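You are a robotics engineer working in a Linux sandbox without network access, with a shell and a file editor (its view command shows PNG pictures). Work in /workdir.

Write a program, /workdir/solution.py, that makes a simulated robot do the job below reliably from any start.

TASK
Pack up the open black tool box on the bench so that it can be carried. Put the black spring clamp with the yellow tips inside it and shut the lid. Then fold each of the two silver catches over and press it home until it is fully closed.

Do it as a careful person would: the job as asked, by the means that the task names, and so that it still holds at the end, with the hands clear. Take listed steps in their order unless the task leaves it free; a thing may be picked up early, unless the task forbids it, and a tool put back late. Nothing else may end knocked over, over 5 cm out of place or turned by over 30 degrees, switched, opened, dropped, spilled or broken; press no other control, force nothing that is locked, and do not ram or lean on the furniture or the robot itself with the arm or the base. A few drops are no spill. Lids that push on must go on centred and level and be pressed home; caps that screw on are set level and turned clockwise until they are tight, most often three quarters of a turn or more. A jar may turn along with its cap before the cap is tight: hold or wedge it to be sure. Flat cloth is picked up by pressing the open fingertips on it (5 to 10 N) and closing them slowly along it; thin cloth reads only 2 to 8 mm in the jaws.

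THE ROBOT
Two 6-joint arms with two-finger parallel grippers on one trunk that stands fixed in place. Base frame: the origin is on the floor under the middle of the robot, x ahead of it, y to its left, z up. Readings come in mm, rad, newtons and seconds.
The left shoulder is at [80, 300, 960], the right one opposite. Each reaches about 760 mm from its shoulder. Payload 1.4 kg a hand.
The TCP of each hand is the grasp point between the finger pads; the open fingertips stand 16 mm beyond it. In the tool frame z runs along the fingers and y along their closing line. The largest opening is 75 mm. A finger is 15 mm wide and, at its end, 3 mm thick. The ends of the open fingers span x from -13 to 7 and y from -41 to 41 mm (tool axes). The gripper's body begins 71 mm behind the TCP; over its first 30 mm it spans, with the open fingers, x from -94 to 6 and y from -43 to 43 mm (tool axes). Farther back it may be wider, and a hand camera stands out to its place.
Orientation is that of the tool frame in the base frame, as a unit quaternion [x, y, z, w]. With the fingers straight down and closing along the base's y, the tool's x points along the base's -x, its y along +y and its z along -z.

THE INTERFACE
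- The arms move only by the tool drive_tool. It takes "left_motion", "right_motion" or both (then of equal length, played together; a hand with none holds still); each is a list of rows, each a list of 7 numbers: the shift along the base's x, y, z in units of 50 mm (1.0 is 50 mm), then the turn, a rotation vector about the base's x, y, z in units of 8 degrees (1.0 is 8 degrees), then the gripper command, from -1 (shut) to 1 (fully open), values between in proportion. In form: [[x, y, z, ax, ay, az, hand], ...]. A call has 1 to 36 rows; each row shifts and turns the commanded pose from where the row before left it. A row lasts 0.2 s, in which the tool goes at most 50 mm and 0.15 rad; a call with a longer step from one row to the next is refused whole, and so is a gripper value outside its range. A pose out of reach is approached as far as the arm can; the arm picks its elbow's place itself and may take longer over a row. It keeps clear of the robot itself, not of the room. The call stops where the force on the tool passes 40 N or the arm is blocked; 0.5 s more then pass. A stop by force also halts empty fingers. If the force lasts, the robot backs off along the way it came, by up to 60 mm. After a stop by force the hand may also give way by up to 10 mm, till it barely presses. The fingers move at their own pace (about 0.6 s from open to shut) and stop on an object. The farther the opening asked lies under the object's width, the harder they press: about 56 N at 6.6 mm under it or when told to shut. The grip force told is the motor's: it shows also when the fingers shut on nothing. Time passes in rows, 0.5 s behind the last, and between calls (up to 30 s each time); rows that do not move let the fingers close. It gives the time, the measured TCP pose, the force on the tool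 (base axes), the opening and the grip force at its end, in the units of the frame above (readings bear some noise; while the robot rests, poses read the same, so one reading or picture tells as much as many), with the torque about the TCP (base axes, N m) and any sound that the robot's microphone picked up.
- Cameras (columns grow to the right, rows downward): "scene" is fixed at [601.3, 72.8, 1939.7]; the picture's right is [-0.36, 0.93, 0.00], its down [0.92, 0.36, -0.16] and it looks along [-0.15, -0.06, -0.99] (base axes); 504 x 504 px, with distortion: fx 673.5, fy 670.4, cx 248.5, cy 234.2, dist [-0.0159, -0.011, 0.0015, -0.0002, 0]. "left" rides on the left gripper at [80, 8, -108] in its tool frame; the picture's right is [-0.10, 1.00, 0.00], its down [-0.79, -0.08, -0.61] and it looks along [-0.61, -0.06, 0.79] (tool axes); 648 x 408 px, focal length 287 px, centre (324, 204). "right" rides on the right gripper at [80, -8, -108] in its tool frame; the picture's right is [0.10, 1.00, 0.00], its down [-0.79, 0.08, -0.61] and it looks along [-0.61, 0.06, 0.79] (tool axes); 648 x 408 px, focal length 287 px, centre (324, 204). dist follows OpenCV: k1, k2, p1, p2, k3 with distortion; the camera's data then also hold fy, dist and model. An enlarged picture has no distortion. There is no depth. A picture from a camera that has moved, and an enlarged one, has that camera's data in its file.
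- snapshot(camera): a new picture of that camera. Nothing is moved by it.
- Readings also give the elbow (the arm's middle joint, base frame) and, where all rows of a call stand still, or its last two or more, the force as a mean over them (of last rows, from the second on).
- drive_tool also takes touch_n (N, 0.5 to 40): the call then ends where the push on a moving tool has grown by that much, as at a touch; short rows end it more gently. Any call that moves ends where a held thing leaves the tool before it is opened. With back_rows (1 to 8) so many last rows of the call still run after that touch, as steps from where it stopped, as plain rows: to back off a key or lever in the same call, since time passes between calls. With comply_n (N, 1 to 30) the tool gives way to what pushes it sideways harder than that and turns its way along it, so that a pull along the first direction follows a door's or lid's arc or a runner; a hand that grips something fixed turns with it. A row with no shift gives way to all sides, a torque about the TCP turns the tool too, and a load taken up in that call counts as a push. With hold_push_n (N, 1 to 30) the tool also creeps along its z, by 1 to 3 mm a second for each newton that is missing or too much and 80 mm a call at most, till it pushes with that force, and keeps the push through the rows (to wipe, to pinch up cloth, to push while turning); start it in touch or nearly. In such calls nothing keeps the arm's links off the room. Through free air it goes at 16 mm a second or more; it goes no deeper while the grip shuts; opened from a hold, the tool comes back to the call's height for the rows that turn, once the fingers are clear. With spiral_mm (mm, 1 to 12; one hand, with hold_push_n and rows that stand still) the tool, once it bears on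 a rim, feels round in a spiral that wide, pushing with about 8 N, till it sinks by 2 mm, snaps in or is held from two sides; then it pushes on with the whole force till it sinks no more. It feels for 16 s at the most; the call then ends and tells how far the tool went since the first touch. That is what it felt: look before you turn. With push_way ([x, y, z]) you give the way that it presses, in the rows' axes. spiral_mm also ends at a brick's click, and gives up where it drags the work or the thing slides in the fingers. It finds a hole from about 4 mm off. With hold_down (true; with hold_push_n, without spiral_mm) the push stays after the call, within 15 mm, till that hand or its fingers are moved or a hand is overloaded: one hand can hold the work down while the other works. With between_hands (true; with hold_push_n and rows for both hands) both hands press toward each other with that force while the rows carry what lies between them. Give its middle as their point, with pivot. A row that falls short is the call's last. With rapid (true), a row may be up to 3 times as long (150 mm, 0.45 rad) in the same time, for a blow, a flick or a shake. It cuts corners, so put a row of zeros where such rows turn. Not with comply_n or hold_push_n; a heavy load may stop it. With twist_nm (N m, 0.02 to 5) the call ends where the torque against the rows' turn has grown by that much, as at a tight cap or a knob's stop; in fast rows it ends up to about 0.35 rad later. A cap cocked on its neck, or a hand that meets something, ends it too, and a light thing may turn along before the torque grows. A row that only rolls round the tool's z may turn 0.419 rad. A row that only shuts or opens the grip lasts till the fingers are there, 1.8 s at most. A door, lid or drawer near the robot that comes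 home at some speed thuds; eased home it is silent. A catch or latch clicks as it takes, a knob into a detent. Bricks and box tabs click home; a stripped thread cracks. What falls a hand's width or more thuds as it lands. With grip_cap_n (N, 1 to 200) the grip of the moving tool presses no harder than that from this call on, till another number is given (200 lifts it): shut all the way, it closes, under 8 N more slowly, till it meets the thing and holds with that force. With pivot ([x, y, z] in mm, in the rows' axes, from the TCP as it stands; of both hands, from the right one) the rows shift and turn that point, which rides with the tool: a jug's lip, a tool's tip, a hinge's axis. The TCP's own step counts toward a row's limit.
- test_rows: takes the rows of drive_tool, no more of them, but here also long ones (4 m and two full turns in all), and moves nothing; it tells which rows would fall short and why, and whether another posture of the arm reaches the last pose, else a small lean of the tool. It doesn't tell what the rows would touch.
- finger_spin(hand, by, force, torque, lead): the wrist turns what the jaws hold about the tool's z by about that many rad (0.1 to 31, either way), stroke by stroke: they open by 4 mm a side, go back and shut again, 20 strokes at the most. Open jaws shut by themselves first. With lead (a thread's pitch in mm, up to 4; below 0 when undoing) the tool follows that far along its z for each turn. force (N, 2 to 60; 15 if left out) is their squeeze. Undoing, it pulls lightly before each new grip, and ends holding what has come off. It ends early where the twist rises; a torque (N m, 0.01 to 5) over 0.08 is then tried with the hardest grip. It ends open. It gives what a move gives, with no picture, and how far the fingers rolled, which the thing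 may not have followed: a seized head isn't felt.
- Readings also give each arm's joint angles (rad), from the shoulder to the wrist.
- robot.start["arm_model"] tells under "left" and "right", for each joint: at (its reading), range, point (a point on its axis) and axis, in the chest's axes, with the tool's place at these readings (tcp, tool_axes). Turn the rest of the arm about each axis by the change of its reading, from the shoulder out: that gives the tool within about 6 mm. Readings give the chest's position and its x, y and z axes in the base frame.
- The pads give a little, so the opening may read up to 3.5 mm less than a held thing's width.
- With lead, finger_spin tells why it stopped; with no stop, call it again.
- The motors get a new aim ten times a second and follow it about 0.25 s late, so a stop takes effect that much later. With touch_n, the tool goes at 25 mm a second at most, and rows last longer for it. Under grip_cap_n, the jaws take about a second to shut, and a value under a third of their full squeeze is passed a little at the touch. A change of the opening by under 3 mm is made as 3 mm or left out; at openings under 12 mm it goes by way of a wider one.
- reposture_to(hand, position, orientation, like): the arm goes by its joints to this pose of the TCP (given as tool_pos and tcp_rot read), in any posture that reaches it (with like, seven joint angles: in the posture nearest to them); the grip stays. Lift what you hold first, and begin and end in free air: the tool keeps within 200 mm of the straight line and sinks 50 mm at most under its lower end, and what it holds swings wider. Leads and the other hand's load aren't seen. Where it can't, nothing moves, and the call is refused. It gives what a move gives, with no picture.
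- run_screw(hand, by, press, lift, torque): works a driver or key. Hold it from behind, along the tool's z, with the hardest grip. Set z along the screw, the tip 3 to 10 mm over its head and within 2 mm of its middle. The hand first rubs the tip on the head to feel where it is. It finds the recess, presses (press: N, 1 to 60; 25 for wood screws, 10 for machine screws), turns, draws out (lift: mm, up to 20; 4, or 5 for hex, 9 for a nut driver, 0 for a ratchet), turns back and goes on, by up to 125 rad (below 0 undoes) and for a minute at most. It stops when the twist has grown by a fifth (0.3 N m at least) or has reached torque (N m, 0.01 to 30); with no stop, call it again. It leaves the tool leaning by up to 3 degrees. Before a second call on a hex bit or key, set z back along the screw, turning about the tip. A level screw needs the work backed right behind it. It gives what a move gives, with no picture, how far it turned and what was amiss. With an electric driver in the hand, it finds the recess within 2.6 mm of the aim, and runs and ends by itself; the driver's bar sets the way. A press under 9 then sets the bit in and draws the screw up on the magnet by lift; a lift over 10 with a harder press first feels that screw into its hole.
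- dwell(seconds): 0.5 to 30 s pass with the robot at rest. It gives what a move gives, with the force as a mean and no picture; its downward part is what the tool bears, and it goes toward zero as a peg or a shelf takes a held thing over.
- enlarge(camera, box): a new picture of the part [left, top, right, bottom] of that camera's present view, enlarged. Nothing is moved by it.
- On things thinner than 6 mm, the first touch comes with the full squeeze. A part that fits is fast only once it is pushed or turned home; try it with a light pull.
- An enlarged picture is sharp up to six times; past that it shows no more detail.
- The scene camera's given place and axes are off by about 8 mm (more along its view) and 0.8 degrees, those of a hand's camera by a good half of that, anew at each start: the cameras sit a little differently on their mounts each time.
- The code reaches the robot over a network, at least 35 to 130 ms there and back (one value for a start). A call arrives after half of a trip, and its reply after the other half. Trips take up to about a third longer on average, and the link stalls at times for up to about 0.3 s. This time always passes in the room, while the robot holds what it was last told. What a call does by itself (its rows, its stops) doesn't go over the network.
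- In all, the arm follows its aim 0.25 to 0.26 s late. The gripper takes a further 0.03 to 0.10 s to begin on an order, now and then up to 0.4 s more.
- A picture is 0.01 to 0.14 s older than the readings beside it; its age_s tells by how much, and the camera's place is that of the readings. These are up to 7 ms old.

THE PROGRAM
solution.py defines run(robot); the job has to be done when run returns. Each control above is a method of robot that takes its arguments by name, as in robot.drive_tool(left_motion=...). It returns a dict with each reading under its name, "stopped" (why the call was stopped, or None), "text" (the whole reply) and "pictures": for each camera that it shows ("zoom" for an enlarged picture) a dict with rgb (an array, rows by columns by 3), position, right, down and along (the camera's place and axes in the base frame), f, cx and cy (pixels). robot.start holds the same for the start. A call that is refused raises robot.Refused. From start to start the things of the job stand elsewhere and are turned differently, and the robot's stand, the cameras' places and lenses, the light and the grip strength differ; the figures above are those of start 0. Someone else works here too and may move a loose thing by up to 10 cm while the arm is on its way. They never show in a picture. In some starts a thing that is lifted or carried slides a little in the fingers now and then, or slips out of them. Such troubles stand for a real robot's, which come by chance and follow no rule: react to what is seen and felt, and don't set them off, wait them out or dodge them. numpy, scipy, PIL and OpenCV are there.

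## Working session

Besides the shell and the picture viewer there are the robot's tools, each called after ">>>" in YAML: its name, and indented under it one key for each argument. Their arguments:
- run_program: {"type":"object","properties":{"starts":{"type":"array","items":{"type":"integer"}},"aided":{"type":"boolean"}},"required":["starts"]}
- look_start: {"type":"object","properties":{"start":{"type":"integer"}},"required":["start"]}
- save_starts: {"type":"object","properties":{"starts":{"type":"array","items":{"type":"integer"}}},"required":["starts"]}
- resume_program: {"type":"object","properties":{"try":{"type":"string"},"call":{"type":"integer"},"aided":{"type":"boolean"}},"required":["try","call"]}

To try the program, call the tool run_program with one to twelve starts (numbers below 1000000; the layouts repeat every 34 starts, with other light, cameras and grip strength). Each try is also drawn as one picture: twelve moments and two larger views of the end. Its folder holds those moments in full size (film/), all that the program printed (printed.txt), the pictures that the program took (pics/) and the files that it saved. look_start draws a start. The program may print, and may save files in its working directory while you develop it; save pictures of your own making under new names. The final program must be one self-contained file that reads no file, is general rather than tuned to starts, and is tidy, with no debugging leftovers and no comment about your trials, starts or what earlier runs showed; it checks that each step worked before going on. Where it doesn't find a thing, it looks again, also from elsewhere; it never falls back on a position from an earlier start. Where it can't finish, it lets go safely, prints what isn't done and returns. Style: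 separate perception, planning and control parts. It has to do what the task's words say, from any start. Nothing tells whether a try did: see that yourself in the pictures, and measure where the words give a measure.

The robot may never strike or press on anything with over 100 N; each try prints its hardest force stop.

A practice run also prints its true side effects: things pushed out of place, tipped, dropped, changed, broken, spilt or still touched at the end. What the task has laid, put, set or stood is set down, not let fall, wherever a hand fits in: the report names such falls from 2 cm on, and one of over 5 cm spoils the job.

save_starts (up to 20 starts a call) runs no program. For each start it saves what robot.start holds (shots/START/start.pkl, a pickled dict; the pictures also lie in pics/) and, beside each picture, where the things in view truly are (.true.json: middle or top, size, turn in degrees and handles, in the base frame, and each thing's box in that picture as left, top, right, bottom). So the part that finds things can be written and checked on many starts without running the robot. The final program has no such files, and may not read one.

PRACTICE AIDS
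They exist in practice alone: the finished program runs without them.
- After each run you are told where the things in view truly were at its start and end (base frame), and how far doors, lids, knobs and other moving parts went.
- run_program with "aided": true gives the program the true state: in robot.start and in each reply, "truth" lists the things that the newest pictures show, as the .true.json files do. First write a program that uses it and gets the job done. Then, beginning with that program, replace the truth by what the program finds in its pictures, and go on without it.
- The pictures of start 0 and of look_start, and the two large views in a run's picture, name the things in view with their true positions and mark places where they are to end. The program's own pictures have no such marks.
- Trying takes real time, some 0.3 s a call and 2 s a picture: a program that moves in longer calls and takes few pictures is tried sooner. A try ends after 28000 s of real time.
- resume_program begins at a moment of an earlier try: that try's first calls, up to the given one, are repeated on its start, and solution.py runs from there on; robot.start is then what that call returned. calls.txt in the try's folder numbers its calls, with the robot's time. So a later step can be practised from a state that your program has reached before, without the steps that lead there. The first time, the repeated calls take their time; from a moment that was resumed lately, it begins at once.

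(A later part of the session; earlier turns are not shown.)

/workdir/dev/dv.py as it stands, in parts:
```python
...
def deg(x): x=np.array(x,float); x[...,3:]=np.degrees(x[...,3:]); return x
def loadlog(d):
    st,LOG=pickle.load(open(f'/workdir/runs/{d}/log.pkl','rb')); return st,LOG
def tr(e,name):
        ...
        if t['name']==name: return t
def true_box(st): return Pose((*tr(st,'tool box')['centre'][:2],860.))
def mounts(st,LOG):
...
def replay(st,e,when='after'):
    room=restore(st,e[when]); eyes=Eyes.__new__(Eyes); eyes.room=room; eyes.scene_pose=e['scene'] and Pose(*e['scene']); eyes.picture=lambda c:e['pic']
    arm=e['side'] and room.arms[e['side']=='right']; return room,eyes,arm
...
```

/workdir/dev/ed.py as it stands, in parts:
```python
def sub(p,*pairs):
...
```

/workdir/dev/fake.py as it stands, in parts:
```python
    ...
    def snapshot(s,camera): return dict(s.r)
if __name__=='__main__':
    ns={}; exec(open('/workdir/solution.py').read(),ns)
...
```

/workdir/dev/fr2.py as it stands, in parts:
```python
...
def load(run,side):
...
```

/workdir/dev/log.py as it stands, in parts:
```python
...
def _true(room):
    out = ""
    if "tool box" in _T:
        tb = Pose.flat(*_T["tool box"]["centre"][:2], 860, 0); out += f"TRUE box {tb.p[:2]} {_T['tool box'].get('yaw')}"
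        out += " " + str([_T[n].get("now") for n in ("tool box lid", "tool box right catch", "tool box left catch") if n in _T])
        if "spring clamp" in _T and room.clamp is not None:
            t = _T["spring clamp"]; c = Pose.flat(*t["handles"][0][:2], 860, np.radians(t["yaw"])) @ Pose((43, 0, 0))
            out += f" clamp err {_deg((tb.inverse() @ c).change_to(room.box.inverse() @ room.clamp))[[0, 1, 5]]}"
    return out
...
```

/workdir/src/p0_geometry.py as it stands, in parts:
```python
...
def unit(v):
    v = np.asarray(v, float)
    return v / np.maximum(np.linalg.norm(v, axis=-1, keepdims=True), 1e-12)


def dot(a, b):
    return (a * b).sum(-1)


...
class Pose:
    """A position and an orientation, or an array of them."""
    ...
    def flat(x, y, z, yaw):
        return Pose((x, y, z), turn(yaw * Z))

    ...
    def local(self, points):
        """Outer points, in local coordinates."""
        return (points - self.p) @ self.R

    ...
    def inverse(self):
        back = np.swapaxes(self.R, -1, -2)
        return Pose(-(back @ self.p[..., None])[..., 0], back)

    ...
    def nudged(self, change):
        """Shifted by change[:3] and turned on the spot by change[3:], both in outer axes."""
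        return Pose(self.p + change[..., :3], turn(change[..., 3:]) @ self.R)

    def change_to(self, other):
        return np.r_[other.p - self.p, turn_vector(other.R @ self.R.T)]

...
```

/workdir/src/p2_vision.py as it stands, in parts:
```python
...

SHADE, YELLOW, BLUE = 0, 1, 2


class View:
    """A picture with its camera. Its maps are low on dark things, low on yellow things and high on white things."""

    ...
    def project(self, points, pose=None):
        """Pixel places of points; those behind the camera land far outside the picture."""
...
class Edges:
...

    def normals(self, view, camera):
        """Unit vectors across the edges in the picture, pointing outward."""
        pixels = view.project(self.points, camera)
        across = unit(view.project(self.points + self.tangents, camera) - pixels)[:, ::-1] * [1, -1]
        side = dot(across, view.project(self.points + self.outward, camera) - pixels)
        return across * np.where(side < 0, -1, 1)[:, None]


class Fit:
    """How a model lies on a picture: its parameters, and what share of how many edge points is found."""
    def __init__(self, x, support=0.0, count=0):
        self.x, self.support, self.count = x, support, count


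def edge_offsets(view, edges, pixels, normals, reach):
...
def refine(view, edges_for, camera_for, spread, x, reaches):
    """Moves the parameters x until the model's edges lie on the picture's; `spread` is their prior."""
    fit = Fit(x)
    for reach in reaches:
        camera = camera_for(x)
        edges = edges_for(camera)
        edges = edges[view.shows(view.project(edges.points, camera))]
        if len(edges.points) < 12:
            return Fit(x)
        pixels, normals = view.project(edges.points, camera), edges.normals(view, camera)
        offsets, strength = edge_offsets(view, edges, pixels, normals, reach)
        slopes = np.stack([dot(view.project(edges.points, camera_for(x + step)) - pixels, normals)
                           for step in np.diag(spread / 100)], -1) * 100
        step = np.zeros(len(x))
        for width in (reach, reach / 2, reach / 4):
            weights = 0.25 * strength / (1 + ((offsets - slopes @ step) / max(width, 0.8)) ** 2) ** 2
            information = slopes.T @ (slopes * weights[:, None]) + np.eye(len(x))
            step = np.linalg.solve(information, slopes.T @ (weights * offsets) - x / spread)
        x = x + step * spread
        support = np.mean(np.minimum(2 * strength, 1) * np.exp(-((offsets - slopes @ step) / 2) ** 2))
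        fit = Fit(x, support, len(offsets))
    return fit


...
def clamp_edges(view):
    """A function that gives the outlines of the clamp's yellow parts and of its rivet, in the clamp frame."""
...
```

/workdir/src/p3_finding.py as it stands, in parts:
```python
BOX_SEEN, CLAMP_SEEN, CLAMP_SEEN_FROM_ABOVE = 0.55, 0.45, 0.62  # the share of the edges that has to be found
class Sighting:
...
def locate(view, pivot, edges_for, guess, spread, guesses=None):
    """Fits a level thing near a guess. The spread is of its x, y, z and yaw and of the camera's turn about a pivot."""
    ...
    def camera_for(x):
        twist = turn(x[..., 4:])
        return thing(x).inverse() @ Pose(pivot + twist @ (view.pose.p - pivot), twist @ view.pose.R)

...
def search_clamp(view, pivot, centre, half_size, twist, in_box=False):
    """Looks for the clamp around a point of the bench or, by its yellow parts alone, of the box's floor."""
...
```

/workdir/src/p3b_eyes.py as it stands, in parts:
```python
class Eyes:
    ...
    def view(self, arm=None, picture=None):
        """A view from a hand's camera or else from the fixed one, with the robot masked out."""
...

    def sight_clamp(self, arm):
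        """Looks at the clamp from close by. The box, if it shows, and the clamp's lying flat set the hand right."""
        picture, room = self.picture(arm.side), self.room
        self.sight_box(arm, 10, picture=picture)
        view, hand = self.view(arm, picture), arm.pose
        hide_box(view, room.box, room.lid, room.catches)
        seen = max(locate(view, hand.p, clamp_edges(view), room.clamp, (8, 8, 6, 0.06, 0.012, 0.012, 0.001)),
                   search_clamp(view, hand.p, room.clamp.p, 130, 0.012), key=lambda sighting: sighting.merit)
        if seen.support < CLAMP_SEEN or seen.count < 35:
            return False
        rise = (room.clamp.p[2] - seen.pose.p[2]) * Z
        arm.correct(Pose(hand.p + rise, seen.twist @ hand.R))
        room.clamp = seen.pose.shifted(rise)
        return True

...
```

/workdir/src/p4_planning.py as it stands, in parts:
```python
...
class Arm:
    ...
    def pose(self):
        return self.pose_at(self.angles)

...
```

View /workdir/pics/m.png

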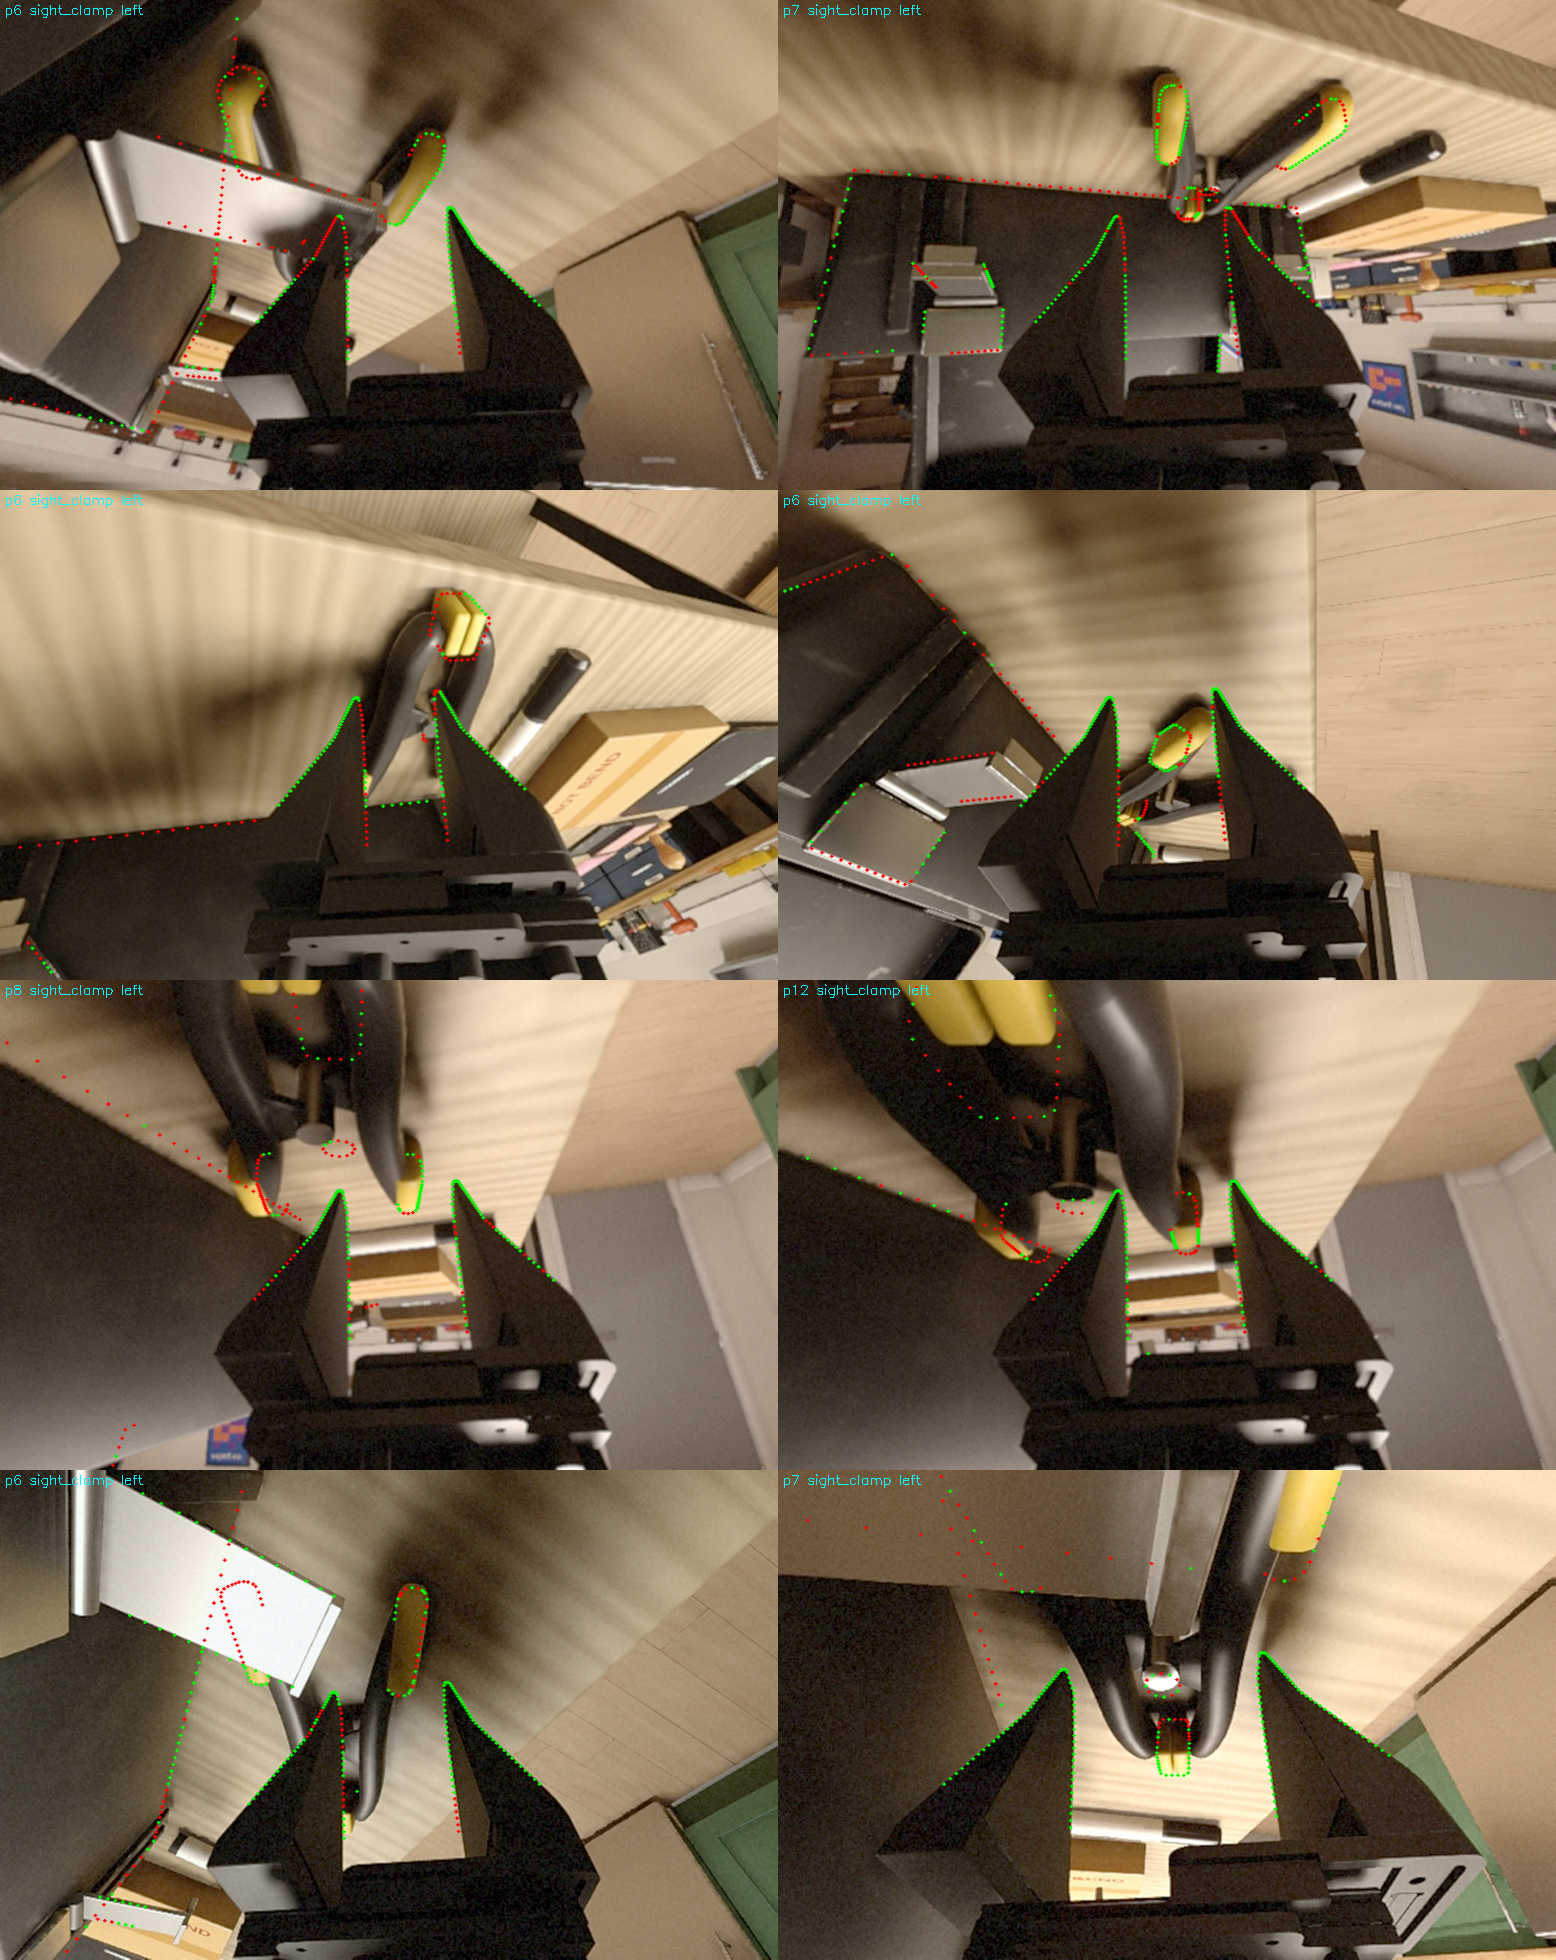

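```bash
cd /workdir/dev && cat ed.py && cat > /tmp/x.py <<'EOF'
from ed import sub
sub('p2_vision.py',
('''    def normals(self, view, camera):
        """Unit vectors across the edges in the picture, pointing outward."""
        pixels = view.project(self.points, camera)
        across = unit(view.project(self.points + self.tangents, camera) - pixels)[:, ::-1] * [1, -1]
        side = dot(across, view.project(self.points + self.outward, camera) - pixels)
        return across * np.where(side < 0, -1, 1)[:, None]
''','''    def normals(self, view, camera):
        """Steps outward across the edges in the picture: of a pixel, or of more where a model is not that fine."""
        pixels = view.project(self.points, camera)
        across = unit(view.project(self.points + self.tangents, camera) - pixels)[:, ::-1] * [1, -1]
        side = dot(across, view.project(self.points + self.outward, camera) - pixels)
        size = np.maximum(MODEL_GRAIN * view.focus[0] / np.maximum(camera.local(self.points)[:, 2], 30), 1)
        return across * np.where(side < 0, -size, size)[:, None]
'''),
('''SHADE, YELLOW, BLUE = 0, 1, 2
''','''SHADE, YELLOW, BLUE = 0, 1, 2
MODEL_GRAIN = float(__import__("os").environ.get("GR", 0.5))  # mm
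CAP = float(__import__("os").environ.get("CAP", 12))
LSW = float(__import__("os").environ.get("LSW", 0))
'''),
('''        slopes = np.stack([dot(view.project(edges.points, camera_for(x + step)) - pixels, normals)
                           for step in np.diag(spread / 100)], -1) * 100
''','''        slopes = np.stack([dot(view.project(edges.points, camera_for(x + step)) - pixels, normals)
                           for step in np.diag(spread / 100)], -1) * 100 / dot(normals, normals)[:, None]
        apart = np.linalg.norm(np.diff(pixels, axis=0), axis=1).clip(0.1, CAP)
        lengths = np.minimum(np.r_[apart, CAP], np.r_[CAP, apart])
'''),
('''            weights = 0.25 * strength / (1''','''            weights = 0.25 * (lengths / 4) ** LSW * strength / (1'''),
('''        support = np.mean(np.minimum(2 * strength, 1) * np.exp(-((offsets - slopes @ step) / 2) ** 2))
        fit = Fit(x, support, len(offsets))
''','''        found = np.minimum(2 * strength, 1) * np.exp(-((offsets - slopes @ step) / 2) ** 2)
        fit = Fit(x, np.average(found, weights=lengths), lengths.sum() / 4)
'''))
sub('p3b_eyes.py',
('''        seen = max(locate(view, hand.p, clamp_edges(view), room.clamp, (8, 8, 6, 0.06, 0.012, 0.012, 0.001)),
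                   search_clamp(view, hand.p, room.clamp.p, 130, 0.012), key=lambda sighting: sighting.merit)
        if seen.support < CLAMP_SEEN or seen.count < 35:
            return False
''','''        near = locate(view, hand.p, clamp_edges(view), room.clamp, (8, 8, 6, 0.06, 0.012, 0.012, 0.001))
        far = search_clamp(view, hand.p, room.clamp.p, 130, 0.012)
        self.last = near, far, room.box
        seen = max(near, far, key=lambda sighting: sighting.merit)
        if seen.support < CLAMP_SEEN or seen.count < 25:
            return False
'''))
EOF
PYTHONPATH=. python3 /tmp/x.py
cat > ev.py <<'EOF'
# offline replay of logged clamp looks with the present source; MOVE=1 displaces the prior
import sys,os
from dv import *
from multiprocessing import Pool
pre=sys.argv[1:] or ['016','024','025','026']
MOVE=int(os.environ.get('MOVE',0))
def true_clamp(e,T):
    t=T.get('spring clamp'); b=T.get('tool box')
    if not t or not b: return None
    return Pose.flat(*b['centre'][:2],860,0).inverse()@Pose.flat(*t['handles'][0][:2],860,np.radians(t['yaw']))@Pose((43,0,0))
def one(d):
    out=[]; rng=np.random.default_rng(int(d[:3])*100+int(d[9:])+MOVE*10000)
    try: st,LOG=loadlog(d)
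    except Exception: return out
    T={t['name']:t for t in st.get('truth') or []}
    for e in LOG:
        fresh={t['name']:t for t in e['truth'] or []}; T.update(fresh)
        if e['name']!='sight_clamp': continue
        room,eyes,arm=replay(st,e,'before'); tc=true_clamp(e,T)
        er=lambda p: deg(tc.change_to(room.box.inverse()@p))[[0,1,5]]
        if np.hypot(*er(room.clamp)[:2])>14:
            room.clamp=room.box@tc.nudged(rng.normal(size=6)*[3,3,0,0,0,.02])
        if MOVE:
            a=rng.uniform(0,6.3); r=rng.uniform(20,80); room.clamp=room.clamp.nudged(np.array([r*np.cos(a),r*np.sin(a),0,0,0,rng.uniform(-.6,.6)]))
        e0=er(room.clamp); t0=time.process_time()
        r=eyes.sight_clamp(arm)
        cam=(arm.pose@arm.mount).p[2]-860
        last=[(round(s.support,2),round(s.count),er(s.pose)) for s in getattr(eyes,'last',[])[:2]]
        out.append((d,e['n'],bool(r),er(room.clamp) if r else None,e0,cam,last,time.process_time()-t0))
    return out
good=lambda err: np.hypot(*err[:2])<12 and abs(err[2])<6
if __name__=='__main__':
    runs=sorted(d for d in os.listdir('/workdir/runs') if d[:3] in pre)
    with Pool(2) as p: R=sum(p.map(one,runs),[])
    pickle.dump(R,open(f'/tmp/ev{MOVE}.pkl','wb')); cnt={'':0,'MISS':0,'BAD':0}
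    for d,n,r,err,e0,cam,last,t in R:
        flag='' if r and good(err) else 'MISS' if not r else 'BAD'; cnt[flag]+=1
        if (flag and not os.environ.get('Q') and not (MOVE and flag=='MISS')) or os.environ.get('ALL'): print(d,n,flag,'prior',e0,'cam %.0f'%cam,*[f'{s} {c} {x}' for s,c,x in last])
    E=np.array([r[3] for r in R if r[2] and good(r[3])]); print(cnt,'median',np.median(np.abs(E),0),'rms',np.sqrt((E**2).mean(0)),'time %.2f'%np.mean([r[-1] for r in R]),'supports',np.percentile([max(l[0] for l in r[6] if good(l[2])) for r in R if any(good(l[2]) for l in r[6])],[0,3,10,50])*100)
EOF
export OMP_NUM_THREADS=1 OPENBLAS_NUM_THREADS=1; for v in "0 0" "0.5 0" "0.5 1" "0.8 0.5"; do set -- $v; echo "== GR $1 LSW $2"; GR=$1 LSW=$2 python3 ev.py; done
```

```text
def sub(p,*pairs):
    p='/workdir/'+('src/' if '/' not in p else '')+p; s=open(p).read()
    for a,b in pairs:
        if isinstance(a,tuple):
            i=s.index(a[0]); j=s.index(a[1],i) if a[1] else len(s); s=s[:i]+b+s[j:]
        else:
            assert a in s,(p,a); s=s.replace(a,b)
    open(p,'w').write(s)
== GR 0 LSW 0
016_start14 7 MISS prior [ 1.  -2.9 -0.7] cam 104 0.63 50 [ 3.9 -0.6  1.6] 0.26 167 [-62.2  -2.5 -59. ]
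016_start21 7 MISS prior [1.9 6.6 0.6] cam 128 0.79 51 [1.6 8.3 1.1] 0.43 96 [ -28.2  101.2 -126.5]
025_start10 7 MISS prior [-0.3  1.   1. ] cam 46 0.43 112 [-5.8  3.7  0.4] 0.3 59 [ 59.5  11.1 -25.4]
025_start2 6 MISS prior [-3.8 -3.5 -0.3] cam 130 0.74 42 [-3.7 -3.1  0.5] 0.28 122 [40.8 61.9 86.1]
025_start3 7 MISS prior [5.1 0.6 1. ] cam 39 0.43 195 [7.5 0.6 1.1] 0.2 169 [29.9  4.5 -6.2]
026_start16 8 MISS prior [ 6.  -2.9 -0.2] cam 85 0.47 70 [ 7.1 -1.7  0.3] 0.28 150 [  33.4    0.3 -151. ]
026_start16 11 MISS prior [ 0.2  3.3 -0.1] cam 86 0.5 73 [-0.4  3.8 -0.5] 0.31 130 [  34.5    1.1 -141.6]
026_start16 12 MISS prior [-0.4  3.8 -0.5] cam 60 0.49 77 [-1.2  4.1 -0.3] 0.32 158 [  44.8    3.1 -145.4]
026_start16 19 MISS prior [-3.  -2.7  0.2] cam 62 0.44 103 [ 7.5 -7.6  2.7] 0.39 147 [  40.3   -3.  -145.6]
026_start16 21 MISS prior [ 2.3 -3.5  1.2] cam 64 0.47 84 [13.2 -4.8  0.4] 0.28 175 [  53.8    0.  -150.9]
026_start17 6 MISS prior [ 0.8 -2.  -0.5] cam 170 0.76 43 [-3.1 -1.9 -0.1] 0.39 106 [-26.8  54.3 -14.2]
026_start19 16 BAD prior [-1.2  0.1  0.4] cam 26 0.53 75 [-2.3 -2.7 -2.4] 0.71 62 [10.3  8.7  9. ]
{'': 118, 'MISS': 11, 'BAD': 1} median [1.8 2.2 0.6] rms [3.1 3.5 1.1] time 1.02 supports [43.  47.  52.4 68. ]
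== GR 0.5 LSW 0
016_start14 6 MISS prior [ 3.9 -1.6 -0.3] cam 132 0.74 44 [ 1.7 -1.5  0.3] 0.24 150 [-78.7  -4.3 -69.4]
016_start14 7 MISS prior [ 1.  -2.9 -0.7] cam 105 0.58 50 [ 3.  -1.4  2. ] 0.29 154 [-71.   -6.8 -60.3]
016_start21 7 BAD prior [1.9 6.6 0.6] cam 129 0.8 51 [1.5 8.3 1.1] 0.47 97 [ -28.1  101.1 -126.6]
025_start11 7 MISS prior [-1.3  4.8  0.2] cam 45 0.6 93 [-6.5  9.1 -0.7] 0.44 142 [-31.6  94.3  16.3]
025_start2 6 MISS prior [-3.8 -3.5 -0.3] cam 130 0.74 42 [-3.7 -3.1  0.5] 0.28 122 [40.8 61.9 86.1]
025_start4 6 MISS prior [-0.8 -0.2  1.4] cam 128 0.65 42 [ 2.7 -4.7  0.8] 0.2 140 [-85.   55.3   6.6]
026_start16 8 MISS prior [ 6.  -2.9 -0.2] cam 85 0.57 70 [ 4.4 -1.  -0. ] 0.35 150 [  33.4    0.3 -151. ]
026_start16 11 MISS prior [ 0.2  3.3 -0.1] cam 86 0.55 70 [-0.4  3.8 -0.4] 0.38 130 [  34.4    1.  -141.4]
026_start16 12 MISS prior [-0.4  3.8 -0.5] cam 60 0.56 81 [-0.1  3.5  0.1] 0.37 182 [ 48.1  33.6 179.7]
026_start16 18 MISS prior [-2.3 -3.5  0.3] cam 83 0.61 71 [-3.  -2.7  0.3] 0.36 128 [  36.5   -5.1 -142.8]
026_start16 19 MISS prior [-3.  -2.7  0.2] cam 62 0.57 76 [-4.2 -2.2  0.1] 0.33 187 [ 53.6  28.7 176.3]
026_start16 21 MISS prior [ 2.3 -3.5  1.2] cam 64 0.52 64 [ 0.2 -2.7  0.5] 0.36 169 [  46.8    1.2 -150.6]
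026_start17 6 MISS prior [ 0.8 -2.  -0.5] cam 170 0.77 44 [-3.  -1.9 -0.2] 0.39 106 [-26.8  54.4 -14.2]
026_start19 21 BAD prior [-1.3 -0.7  0.2] cam 83 0.72 79 [-10.7  -6.1   1.7] 0.49 71 [ 0.2 -4.9  2.1]
026_start19 42 BAD prior [-1.3 -0.7  0.2] cam 83 0.73 79 [-15.4  -5.5   1.6] 0.42 70 [ 0.7 -3.3  2.1]
{'': 115, 'MISS': 12, 'BAD': 3} median [1.6 2.  0.6] rms [2.9 3.4 1.1] time 1.00 supports [42.  51.6 56.  68. ]
== GR 0.5 LSW 1
016_start14 6 MISS prior [ 3.9 -1.6 -0.3] cam 130 0.72 48 [5.  2.1 1. ] 0.28 135 [-69.9  -2.9 -68.9]
016_start14 7 MISS prior [ 1.  -2.9 -0.7] cam 104 0.58 50 [ 3.8 -1.3  2.1] 0.34 152 [-72.6  -7.7 -60.5]
016_start21 7 BAD prior [1.9 6.6 0.6] cam 130 0.8 51 [1.4 8.5 1.1] 0.47 96 [ -28.1  101.1 -126.6]
024_start14 8 BAD prior [  2.6 -10.1  -2.3] cam 115 0.57 102 [ 7.1 -3.8  1.5] 0.59 99 [12.1 -5.3  4.1]
025_start2 6 MISS prior [-3.8 -3.5 -0.3] cam 130 0.73 42 [-5.2 -2.9 -0.4] 0.3 123 [39.5 62.5 86. ]
025_start4 6 MISS prior [-0.8 -0.2  1.4] cam 130 0.64 41 [ 2.5 -4.8  0.8] 0.2 137 [-83.9  54.6   6.3]
025_start8 7 BAD prior [-4.6  3.2 -0.7] cam 60 0.55 84 [0.2 1.  0.8] 0.45 105 [ 14.8 121.6  27.7]
026_start16 8 MISS prior [ 6.  -2.9 -0.2] cam 85 0.61 68 [ 3.9 -0.8 -0.1] 0.32 154 [  30.5    1.9 -149.8]
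026_start16 11 MISS prior [ 0.2  3.3 -0.1] cam 86 0.57 66 [-1.4  4.1 -0.6] 0.37 130 [  34.6    0.9 -141.5]
026_start16 12 MISS prior [-0.4  3.8 -0.5] cam 60 0.56 80 [-0.6  3.7 -0.1] 0.4 158 [  41.7    1.3 -142.8]
026_start16 18 MISS prior [-2.3 -3.5  0.3] cam 83 0.61 71 [-2.9 -2.8  0.3] 0.38 125 [  38.1   -5.5 -142.5]
026_start16 19 MISS prior [-3.  -2.7  0.2] cam 62 0.5 103 [ 8.4 -8.2  3.2] 0.42 149 [  42.5   -6.3 -141.9]
026_start16 20 MISS prior [ 7.6 -7.6  2.8] cam 81 0.62 75 [-2.2 -1.9  0.4] 0.38 130 [  42.6   -6.1 -142.2]
026_start16 21 MISS prior [ 2.3 -3.5  1.2] cam 64 0.44 79 [ 6.6 -5.2  1.6] 0.36 170 [  52.1    0.3 -150.9]
026_start17 6 MISS prior [ 0.8 -2.  -0.5] cam 170 0.76 42 [-3.4 -1.8 -0.1] 0.4 105 [-26.9  54.1 -14.5]
{'': 115, 'MISS': 12, 'BAD': 3} median [1.6 2.  0.6] rms [2.6 3.5 1. ] time 1.04 supports [44.  51.7 56.  69. ]
== GR 0.8 LSW 0.5
016_start14 6 MISS prior [ 3.9 -1.6 -0.3] cam 132 0.78 40 [ 2.4 -1.1  1. ] 0.34 138 [-72.6  -7.  -65.8]
016_start14 7 MISS prior [ 1.  -2.9 -0.7] cam 104 0.65 49 [ 2.8 -3.2  0.5] 0.39 152 [-70.6  -7.4 -60.7]
016_start21 7 BAD prior [1.9 6.6 0.6] cam 135 0.85 51 [2.  7.8 0.9] 0.53 91 [ -30.8  100.9 -124.7]
016_start7 9 MISS prior [-1.2 -2.5  1.2] cam 122 0.84 55 [-2.6 -2.   1.6] 0.43 114 [-39.6   2.6 179.7]
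025_start11 7 BAD prior [-1.3  4.8  0.2] cam 47 0.66 92 [-1.   6.  -0.2] 0.53 147 [-29.8  90.4  15.8]
025_start12 13 BAD prior [-1.1 -0.1 -0.1] cam 53 0.87 88 [-0.9 -2.2  0.5] 0.47 191 [ -5.1   2.8 141.1]
025_start2 6 MISS prior [-3.8 -3.5 -0.3] cam 130 0.8 42 [-3.9 -3.2  0.1] 0.34 123 [39.9 62.5 86.2]
025_start4 6 MISS prior [-0.8 -0.2  1.4] cam 128 0.62 42 [ 1.5 -5.6 -0.1] 0.22 130 [-78.6  53.    4. ]
025_start8 7 BAD prior [-4.6  3.2 -0.7] cam 68 0.64 76 [-0.4  5.1  1.9] 0.48 116 [  1.  136.1  48. ]
026_start16 8 MISS prior [ 6.  -2.9 -0.2] cam 85 0.63 70 [ 4.5 -1.  -0. ] 0.44 118 [  31.8   -1.4 -141.7]
026_start16 11 MISS prior [ 0.2  3.3 -0.1] cam 86 0.62 70 [-0.3  3.6 -0.3] 0.43 132 [  34.5    1.5 -141.9]
026_start16 12 MISS prior [-0.4  3.8 -0.5] cam 60 0.64 81 [-0.1  3.4  0.1] 0.36 198 [  51.8   31.6 -179.2]
026_start16 13 MISS prior [ 4.2 -4.3 -1.2] cam 83 0.68 78 [0.6 0.8 0. ] 0.42 130 [  43.6   -6.6 -144.3]
026_start16 18 MISS prior [-2.3 -3.5  0.3] cam 83 0.67 71 [-2.9 -2.7  0.3] 0.36 150 [ 40.9  28.8 177.7]
026_start16 19 BAD prior [-3.  -2.7  0.2] cam 66 0.62 76 [-4.1 -2.3  0.1] 0.45 146 [  39.6   -5.6 -142.1]
026_start16 20 MISS prior [ 7.6 -7.6  2.8] cam 81 0.68 75 [-2.2 -1.9  0.4] 0.44 129 [  41.3   -5.4 -142.4]
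026_start16 21 MISS prior [ 2.3 -3.5  1.2] cam 64 0.55 83 [11.  -6.4  2.2] 0.38 170 [  52.     0.5 -151.1]
026_start17 6 BAD prior [ 0.8 -2.  -0.5] cam 168 0.84 44 [-2.7 -1.7 -0.1] 0.47 104 [-25.4  54.6 -14.4]
026_start19 14 BAD prior [-1.5 -0.7  0.2] cam 85 0.77 72 [ -6.8 -10.3   1.3] 0.39 69 [21.9 -5.9  3.7]
026_start19 42 BAD prior [-1.3 -0.7  0.2] cam 83 0.77 79 [-11.2  -6.6   1.7] 0.45 59 [53.9  0.2  8. ]
{'': 110, 'MISS': 12, 'BAD': 8} median [1.6 2.1 0.6] rms [3.1 3.3 1.2] time 1.01 supports [54.  59.8 63.  74. ]
```

```bash
cd /workdir/dev && grep -n "MODEL_GRAIN\|CAP\|LSW\|merit\|support \*" ../src/*.py | cut -c1-170
```

```text
../src/p2_vision.py:4:MODEL_GRAIN = float(__import__("os").environ.get("GR", 0.5))  # mm
../src/p2_vision.py:5:CAP = float(__import__("os").environ.get("CAP", 12))
../src/p2_vision.py:6:LSW = float(__import__("os").environ.get("LSW", 0))
../src/p2_vision.py:91:        size = np.maximum(MODEL_GRAIN * view.focus[0] / np.maximum(camera.local(self.points)[:, 2], 30), 1)
../src/p2_vision.py:130:        apart = np.linalg.norm(np.diff(pixels, axis=0), axis=1).clip(0.1, CAP)
../src/p2_vision.py:131:        lengths = np.minimum(np.r_[apart, CAP], np.r_[CAP, apart])
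../src/p2_vision.py:134:            weights = 0.25 * (lengths / 4) ** LSW * strength / (1 + ((offsets - slopes @ step) / max(width, 0.8)) ** 2) ** 2
../src/p2_vision.py:163:    return max(fits, key=lambda fit: fit.support * fit.count - np.sum((fit.x / spread) ** 2))
../src/p3_finding.py:11:        self.merit = fit.support * fit.count
../src/p3_finding.py:98:    return max(sightings, key=lambda sighting: sighting.merit)
../src/p3b_eyes.py:48:                         key=lambda sighting: sighting.merit) for lid in {self.room.lid, *lids}]
../src/p3b_eyes.py:81:        seen = max(inside, outside, key=lambda sighting: sighting.merit)
../src/p3b_eyes.py:99:        seen = max(near, far, key=lambda sighting: sighting.merit)
../src/p5_moves.py:66:# Places to grip the clamp: x, y, heading of the closing line, width, half the span of the contacts, opening, merit.
../src/p5_moves.py:115:    x, y, heading, width, span, opening, merit = grip
../src/p5_moves.py:123:    scores = (merit + 0.7 * ease(arm, angles) - (0.25 + span / 40) * np.abs(lean) - 0.12 * np.abs(skew)
../src/p5_moves.py:214:def rank_axes(arm, stages, axes, merits, point=FINGERTIP):
../src/p5_moves.py:220:    scores = merits + np.min([ease(arm, angles) for angles in postures], axis=0)
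```

```bash
cd /workdir/dev && cat > /tmp/x.py <<'EOF'
from ed import sub
sub('p2_vision.py',
('''LSW = float''','''CHANCE = float(__import__("os").environ.get("CH", 0.35))
LSW = float'''),
('''        self.x, self.support, self.count = x, support, count
''','''        self.x, self.support, self.count = x, support, count
        self.merit = (support - CHANCE) * count
'''),
('fit.support * fit.count - np.sum(','fit.merit - np.sum('))
sub('p3_finding.py',('self.merit = fit.support * fit.count','self.merit = fit.merit'))
EOF
PYTHONPATH=. python3 /tmp/x.py
export OMP_NUM_THREADS=1 OPENBLAS_NUM_THREADS=1; for v in "0.5 0 0.35" "0.5 1 0.35" "0.5 0.5 0.42" "0.8 0.5 0.42"; do set -- $v; echo "== GR $1 LSW $2 CH $3"; GR=$1 LSW=$2 CH=$3 python3 ev.py; done
```

```text
== GR 0.5 LSW 0 CH 0.35
026_start16 12 BAD prior [-0.4  3.8 -0.5] cam 62 0.56 81 [-0.1  3.5  0.1] 0.5 110 [16.1 -2.9  2.8]
026_start16 21 BAD prior [ 2.3 -3.5  1.2] cam 69 0.59 50 [-0.6 -2.2  0.2] 0.5 96 [29.7 -9.5  2.5]
026_start19 16 BAD prior [-1.2  0.1  0.4] cam 26 0.6 80 [-0.  -1.2 -1.1] 0.72 62 [11.3  8.7  9. ]
026_start19 21 BAD prior [-1.3 -0.7  0.2] cam 83 0.72 79 [-10.7  -6.1   1.7] 0.43 59 [54.6  0.9  8.4]
{'': 126, 'MISS': 0, 'BAD': 4} median [1.8 2.2 0.6] rms [3.  3.6 1.1] time 0.87 supports [49.  53.8 57.  68. ]
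== GR 0.5 LSW 1 CH 0.35
026_start16 12 BAD prior [-0.4  3.8 -0.5] cam 63 0.56 80 [-0.6  3.7 -0.1] 0.53 103 [19.9 -2.2  1.9]
026_start16 19 BAD prior [-3.  -2.7  0.2] cam 63 0.57 76 [-4.4 -2.1 -0. ] 0.59 106 [11.7 -9.8  3.8]
026_start16 21 BAD prior [ 2.3 -3.5  1.2] cam 68 0.5 66 [ 4.1 -3.3  0.6] 0.5 96 [29.5 -9.   2.4]
026_start19 16 BAD prior [-1.2  0.1  0.4] cam 26 0.65 73 [0.6 0.3 0.4] 0.76 61 [10.5  8.7  9. ]
026_start19 21 BAD prior [-1.3 -0.7  0.2] cam 83 0.74 79 [-10.5  -6.3   1.8] 0.43 59 [53.9  0.4  8.1]
{'': 125, 'MISS': 0, 'BAD': 5} median [1.6 2.  0.6] rms [2.7 3.6 1. ] time 0.96 supports [50.  52.8 57.8 69. ]
== GR 0.5 LSW 0.5 CH 0.42
026_start16 19 BAD prior [-3.  -2.7  0.2] cam 63 0.56 76 [-4.3 -2.2  0. ] 0.6 106 [11.8 -9.9  3.7]
026_start16 21 BAD prior [ 2.3 -3.5  1.2] cam 69 0.51 61 [ 0.8 -2.9  0.6] 0.52 97 [29.3 -9.4  2.7]
026_start19 16 BAD prior [-1.2  0.1  0.4] cam 26 0.66 76 [-0.   0.3  0.4] 0.76 62 [10.7  8.7  9. ]
{'': 127, 'MISS': 0, 'BAD': 3} median [1.8 2.2 0.5] rms [3.1 3.6 1. ] time 0.94 supports [50.  53.7 57.9 68.5]
== GR 0.8 LSW 0.5 CH 0.42
026_start16 21 BAD prior [ 2.3 -3.5  1.2] cam 66 0.55 83 [11.  -6.4  2.2] 0.52 107 [ 27.8 -14.2   6.6]
026_start19 7 BAD prior [-4.4 -7.  -0.4] cam 47 0.58 117 [10.2 -7.1  0.7] 0.46 58 [141.3  34.  -10.1]
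026_start19 14 BAD prior [-1.5 -0.7  0.2] cam 85 0.77 72 [ -6.8 -10.3   1.3] 0.38 62 [29.1 -4.5  3.5]
026_start19 16 BAD prior [-1.2  0.1  0.4] cam 26 0.7 75 [0.6 0.4 0.5] 0.79 60 [13.   8.7  8.9]
026_start19 42 BAD prior [-1.3 -0.7  0.2] cam 83 0.77 79 [-11.2  -6.6   1.7] 0.49 54 [54.9  8.5  3.6]
{'': 125, 'MISS': 0, 'BAD': 5} median [1.5 2.2 0.5] rms [2.7 3.3 0.9] time 0.92 supports [57.  60.7 64.  74. ]
```

```bash
cd /workdir/dev && export OMP_NUM_THREADS=1 OPENBLAS_NUM_THREADS=1 GR=0.5 LSW=0.5 CH=0.42; Q=1 python3 ev.py; Q=1 MOVE=1 python3 ev.py; Q=1 MOVE=2 python3 ev.py; cat > tune.py <<'EOF'
import pickle,numpy as np
np.set_printoptions(precision=1,suppress=True,linewidth=200)
good=lambda err: np.hypot(*err[:2])<12 and abs(err[2])<6
R0=pickle.load(open('/tmp/ev0.pkl','rb')); R1=pickle.load(open('/tmp/ev1.pkl','rb'))+pickle.load(open('/tmp/ev2.pkl','rb'))
for tn,tf,lead in [(.45,.45,0),(.45,.55,.12),(.48,.55,.12),(.5,.55,.12),(.5,.6,.12),(.5,.6,.15),(.5,.55,.08),(.55,.6,.12)]:
    out=[]
    for R in (R0,R1):
        c={'ok':0,'miss':0,'badnear':0,'badfar':0}
        for r in R:
            n,f=r[6]
            if f[0]>max(tf,n[0]+lead) and f[1]>25: c['ok' if good(f[2]) else 'badfar']+=1
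            elif n[0]>tn and n[1]>25: c['ok' if good(n[2]) else 'badnear']+=1
            else: c['miss']+=1
        out.append(c)
    print(tn,tf,lead,*out)
for r in R1:
    n,f=r[6]
    if not good(n[2]) and n[0]>.5 and not (f[0]>n[0]+.12 and good(f[2])): print(r[0],r[1],'prior',r[4],'cam %.0f'%r[5],*n,'|',*f)
EOF
python3 tune.py
```

```text
{'': 127, 'MISS': 0, 'BAD': 3} median [1.8 2.2 0.5] rms [3.1 3.6 1. ] time 0.86 supports [50.  53.7 57.9 68.5]
{'': 94, 'MISS': 13, 'BAD': 23} median [2.  2.3 0.7] rms [3.5 3.8 1.5] time 0.94 supports [46.  50.8 56.3 70.5]
{'': 91, 'MISS': 14, 'BAD': 25} median [2.  2.2 0.5] rms [3.2 3.8 1.2] time 0.93 supports [44.  50.5 57.2 70. ]
0.45 0.45 0 {'ok': 127, 'miss': 0, 'badnear': 0, 'badfar': 3} {'ok': 185, 'miss': 33, 'badnear': 12, 'badfar': 30}
0.45 0.55 0.12 {'ok': 130, 'miss': 0, 'badnear': 0, 'badfar': 0} {'ok': 169, 'miss': 64, 'badnear': 17, 'badfar': 10}
0.48 0.55 0.12 {'ok': 130, 'miss': 0, 'badnear': 0, 'badfar': 0} {'ok': 167, 'miss': 71, 'badnear': 12, 'badfar': 10}
0.5 0.55 0.12 {'ok': 129, 'miss': 1, 'badnear': 0, 'badfar': 0} {'ok': 167, 'miss': 74, 'badnear': 9, 'badfar': 10}
0.5 0.6 0.12 {'ok': 129, 'miss': 1, 'badnear': 0, 'badfar': 0} {'ok': 146, 'miss': 99, 'badnear': 9, 'badfar': 6}
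0.5 0.6 0.15 {'ok': 129, 'miss': 1, 'badnear': 0, 'badfar': 0} {'ok': 146, 'miss': 99, 'badnear': 9, 'badfar': 6}
0.5 0.55 0.08 {'ok': 128, 'miss': 1, 'badnear': 0, 'badfar': 1} {'ok': 170, 'miss': 71, 'badnear': 8, 'badfar': 11}
0.55 0.6 0.12 {'ok': 122, 'miss': 8, 'badnear': 0, 'badfar': 0} {'ok': 144, 'miss': 105, 'badnear': 5, 'badfar': 6}
025_start11 7 prior [-13.8 -28.8  15.7] cam 33 0.65 49 [-11.1 -21.9  17.2] | 0.49 86 [  -5.8   57.  -169.1]
025_start3 7 prior [-24.3 -65.5  23.5] cam 43 0.56 55 [-27.  -61.4  24.3] | 0.46 96 [35.4 -5.2  0.7]
026_start16 12 prior [-70.1   3.7 -21.9] cam 61 0.57 39 [-68.7   3.4 -21.5] | 0.58 80 [0.6 3.1 0.3]
026_start18 14 prior [ 41.3 -32.7  14.2] cam 48 0.55 41 [ 43.9 -48.6  17.6] | 0.64 198 [-1.2  4.   1.1]
026_start19 8 prior [17.1  6.6 14.5] cam 29 0.52 81 [ 13.6 -15.7  11.9] | 0.43 65 [116.4  46.5  -1.9]
026_start19 9 prior [25.7 -4.3  4.3] cam 44 0.55 86 [ 11.  -10.4   6.4] | 0.42 64 [129.3   0.8 -47.4]
026_start19 16 prior [36.9 21.5  3.1] cam 26 0.56 56 [36.3  8.9  6.9] | 0.76 62 [10.5  8.7  9. ]
025_start11 7 prior [-41.1  63.1   5.5] cam 52 0.54 153 [-38.1  66.7  10.6] | 0.5 83 [  -6.7   57.1 -169.4]
026_start13 7 prior [-30.1  14.4   4.8] cam 46 0.57 100 [-7.8 12.1  2.2] | 0.43 67 [-40.1  38.8 -48.3]
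026_start16 10 prior [ -3.2 -56.5 -14.4] cam 132 0.51 24 [ -8.9 -65.1 -14.9] | 0.62 54 [ 0.8 -1.1 -0.5]
026_start19 35 prior [-36.2 -23.1  -4. ] cam 83 0.68 80 [-11.7  -8.1   1.4] | 0.41 58 [57.2 -0.6  8. ]
```

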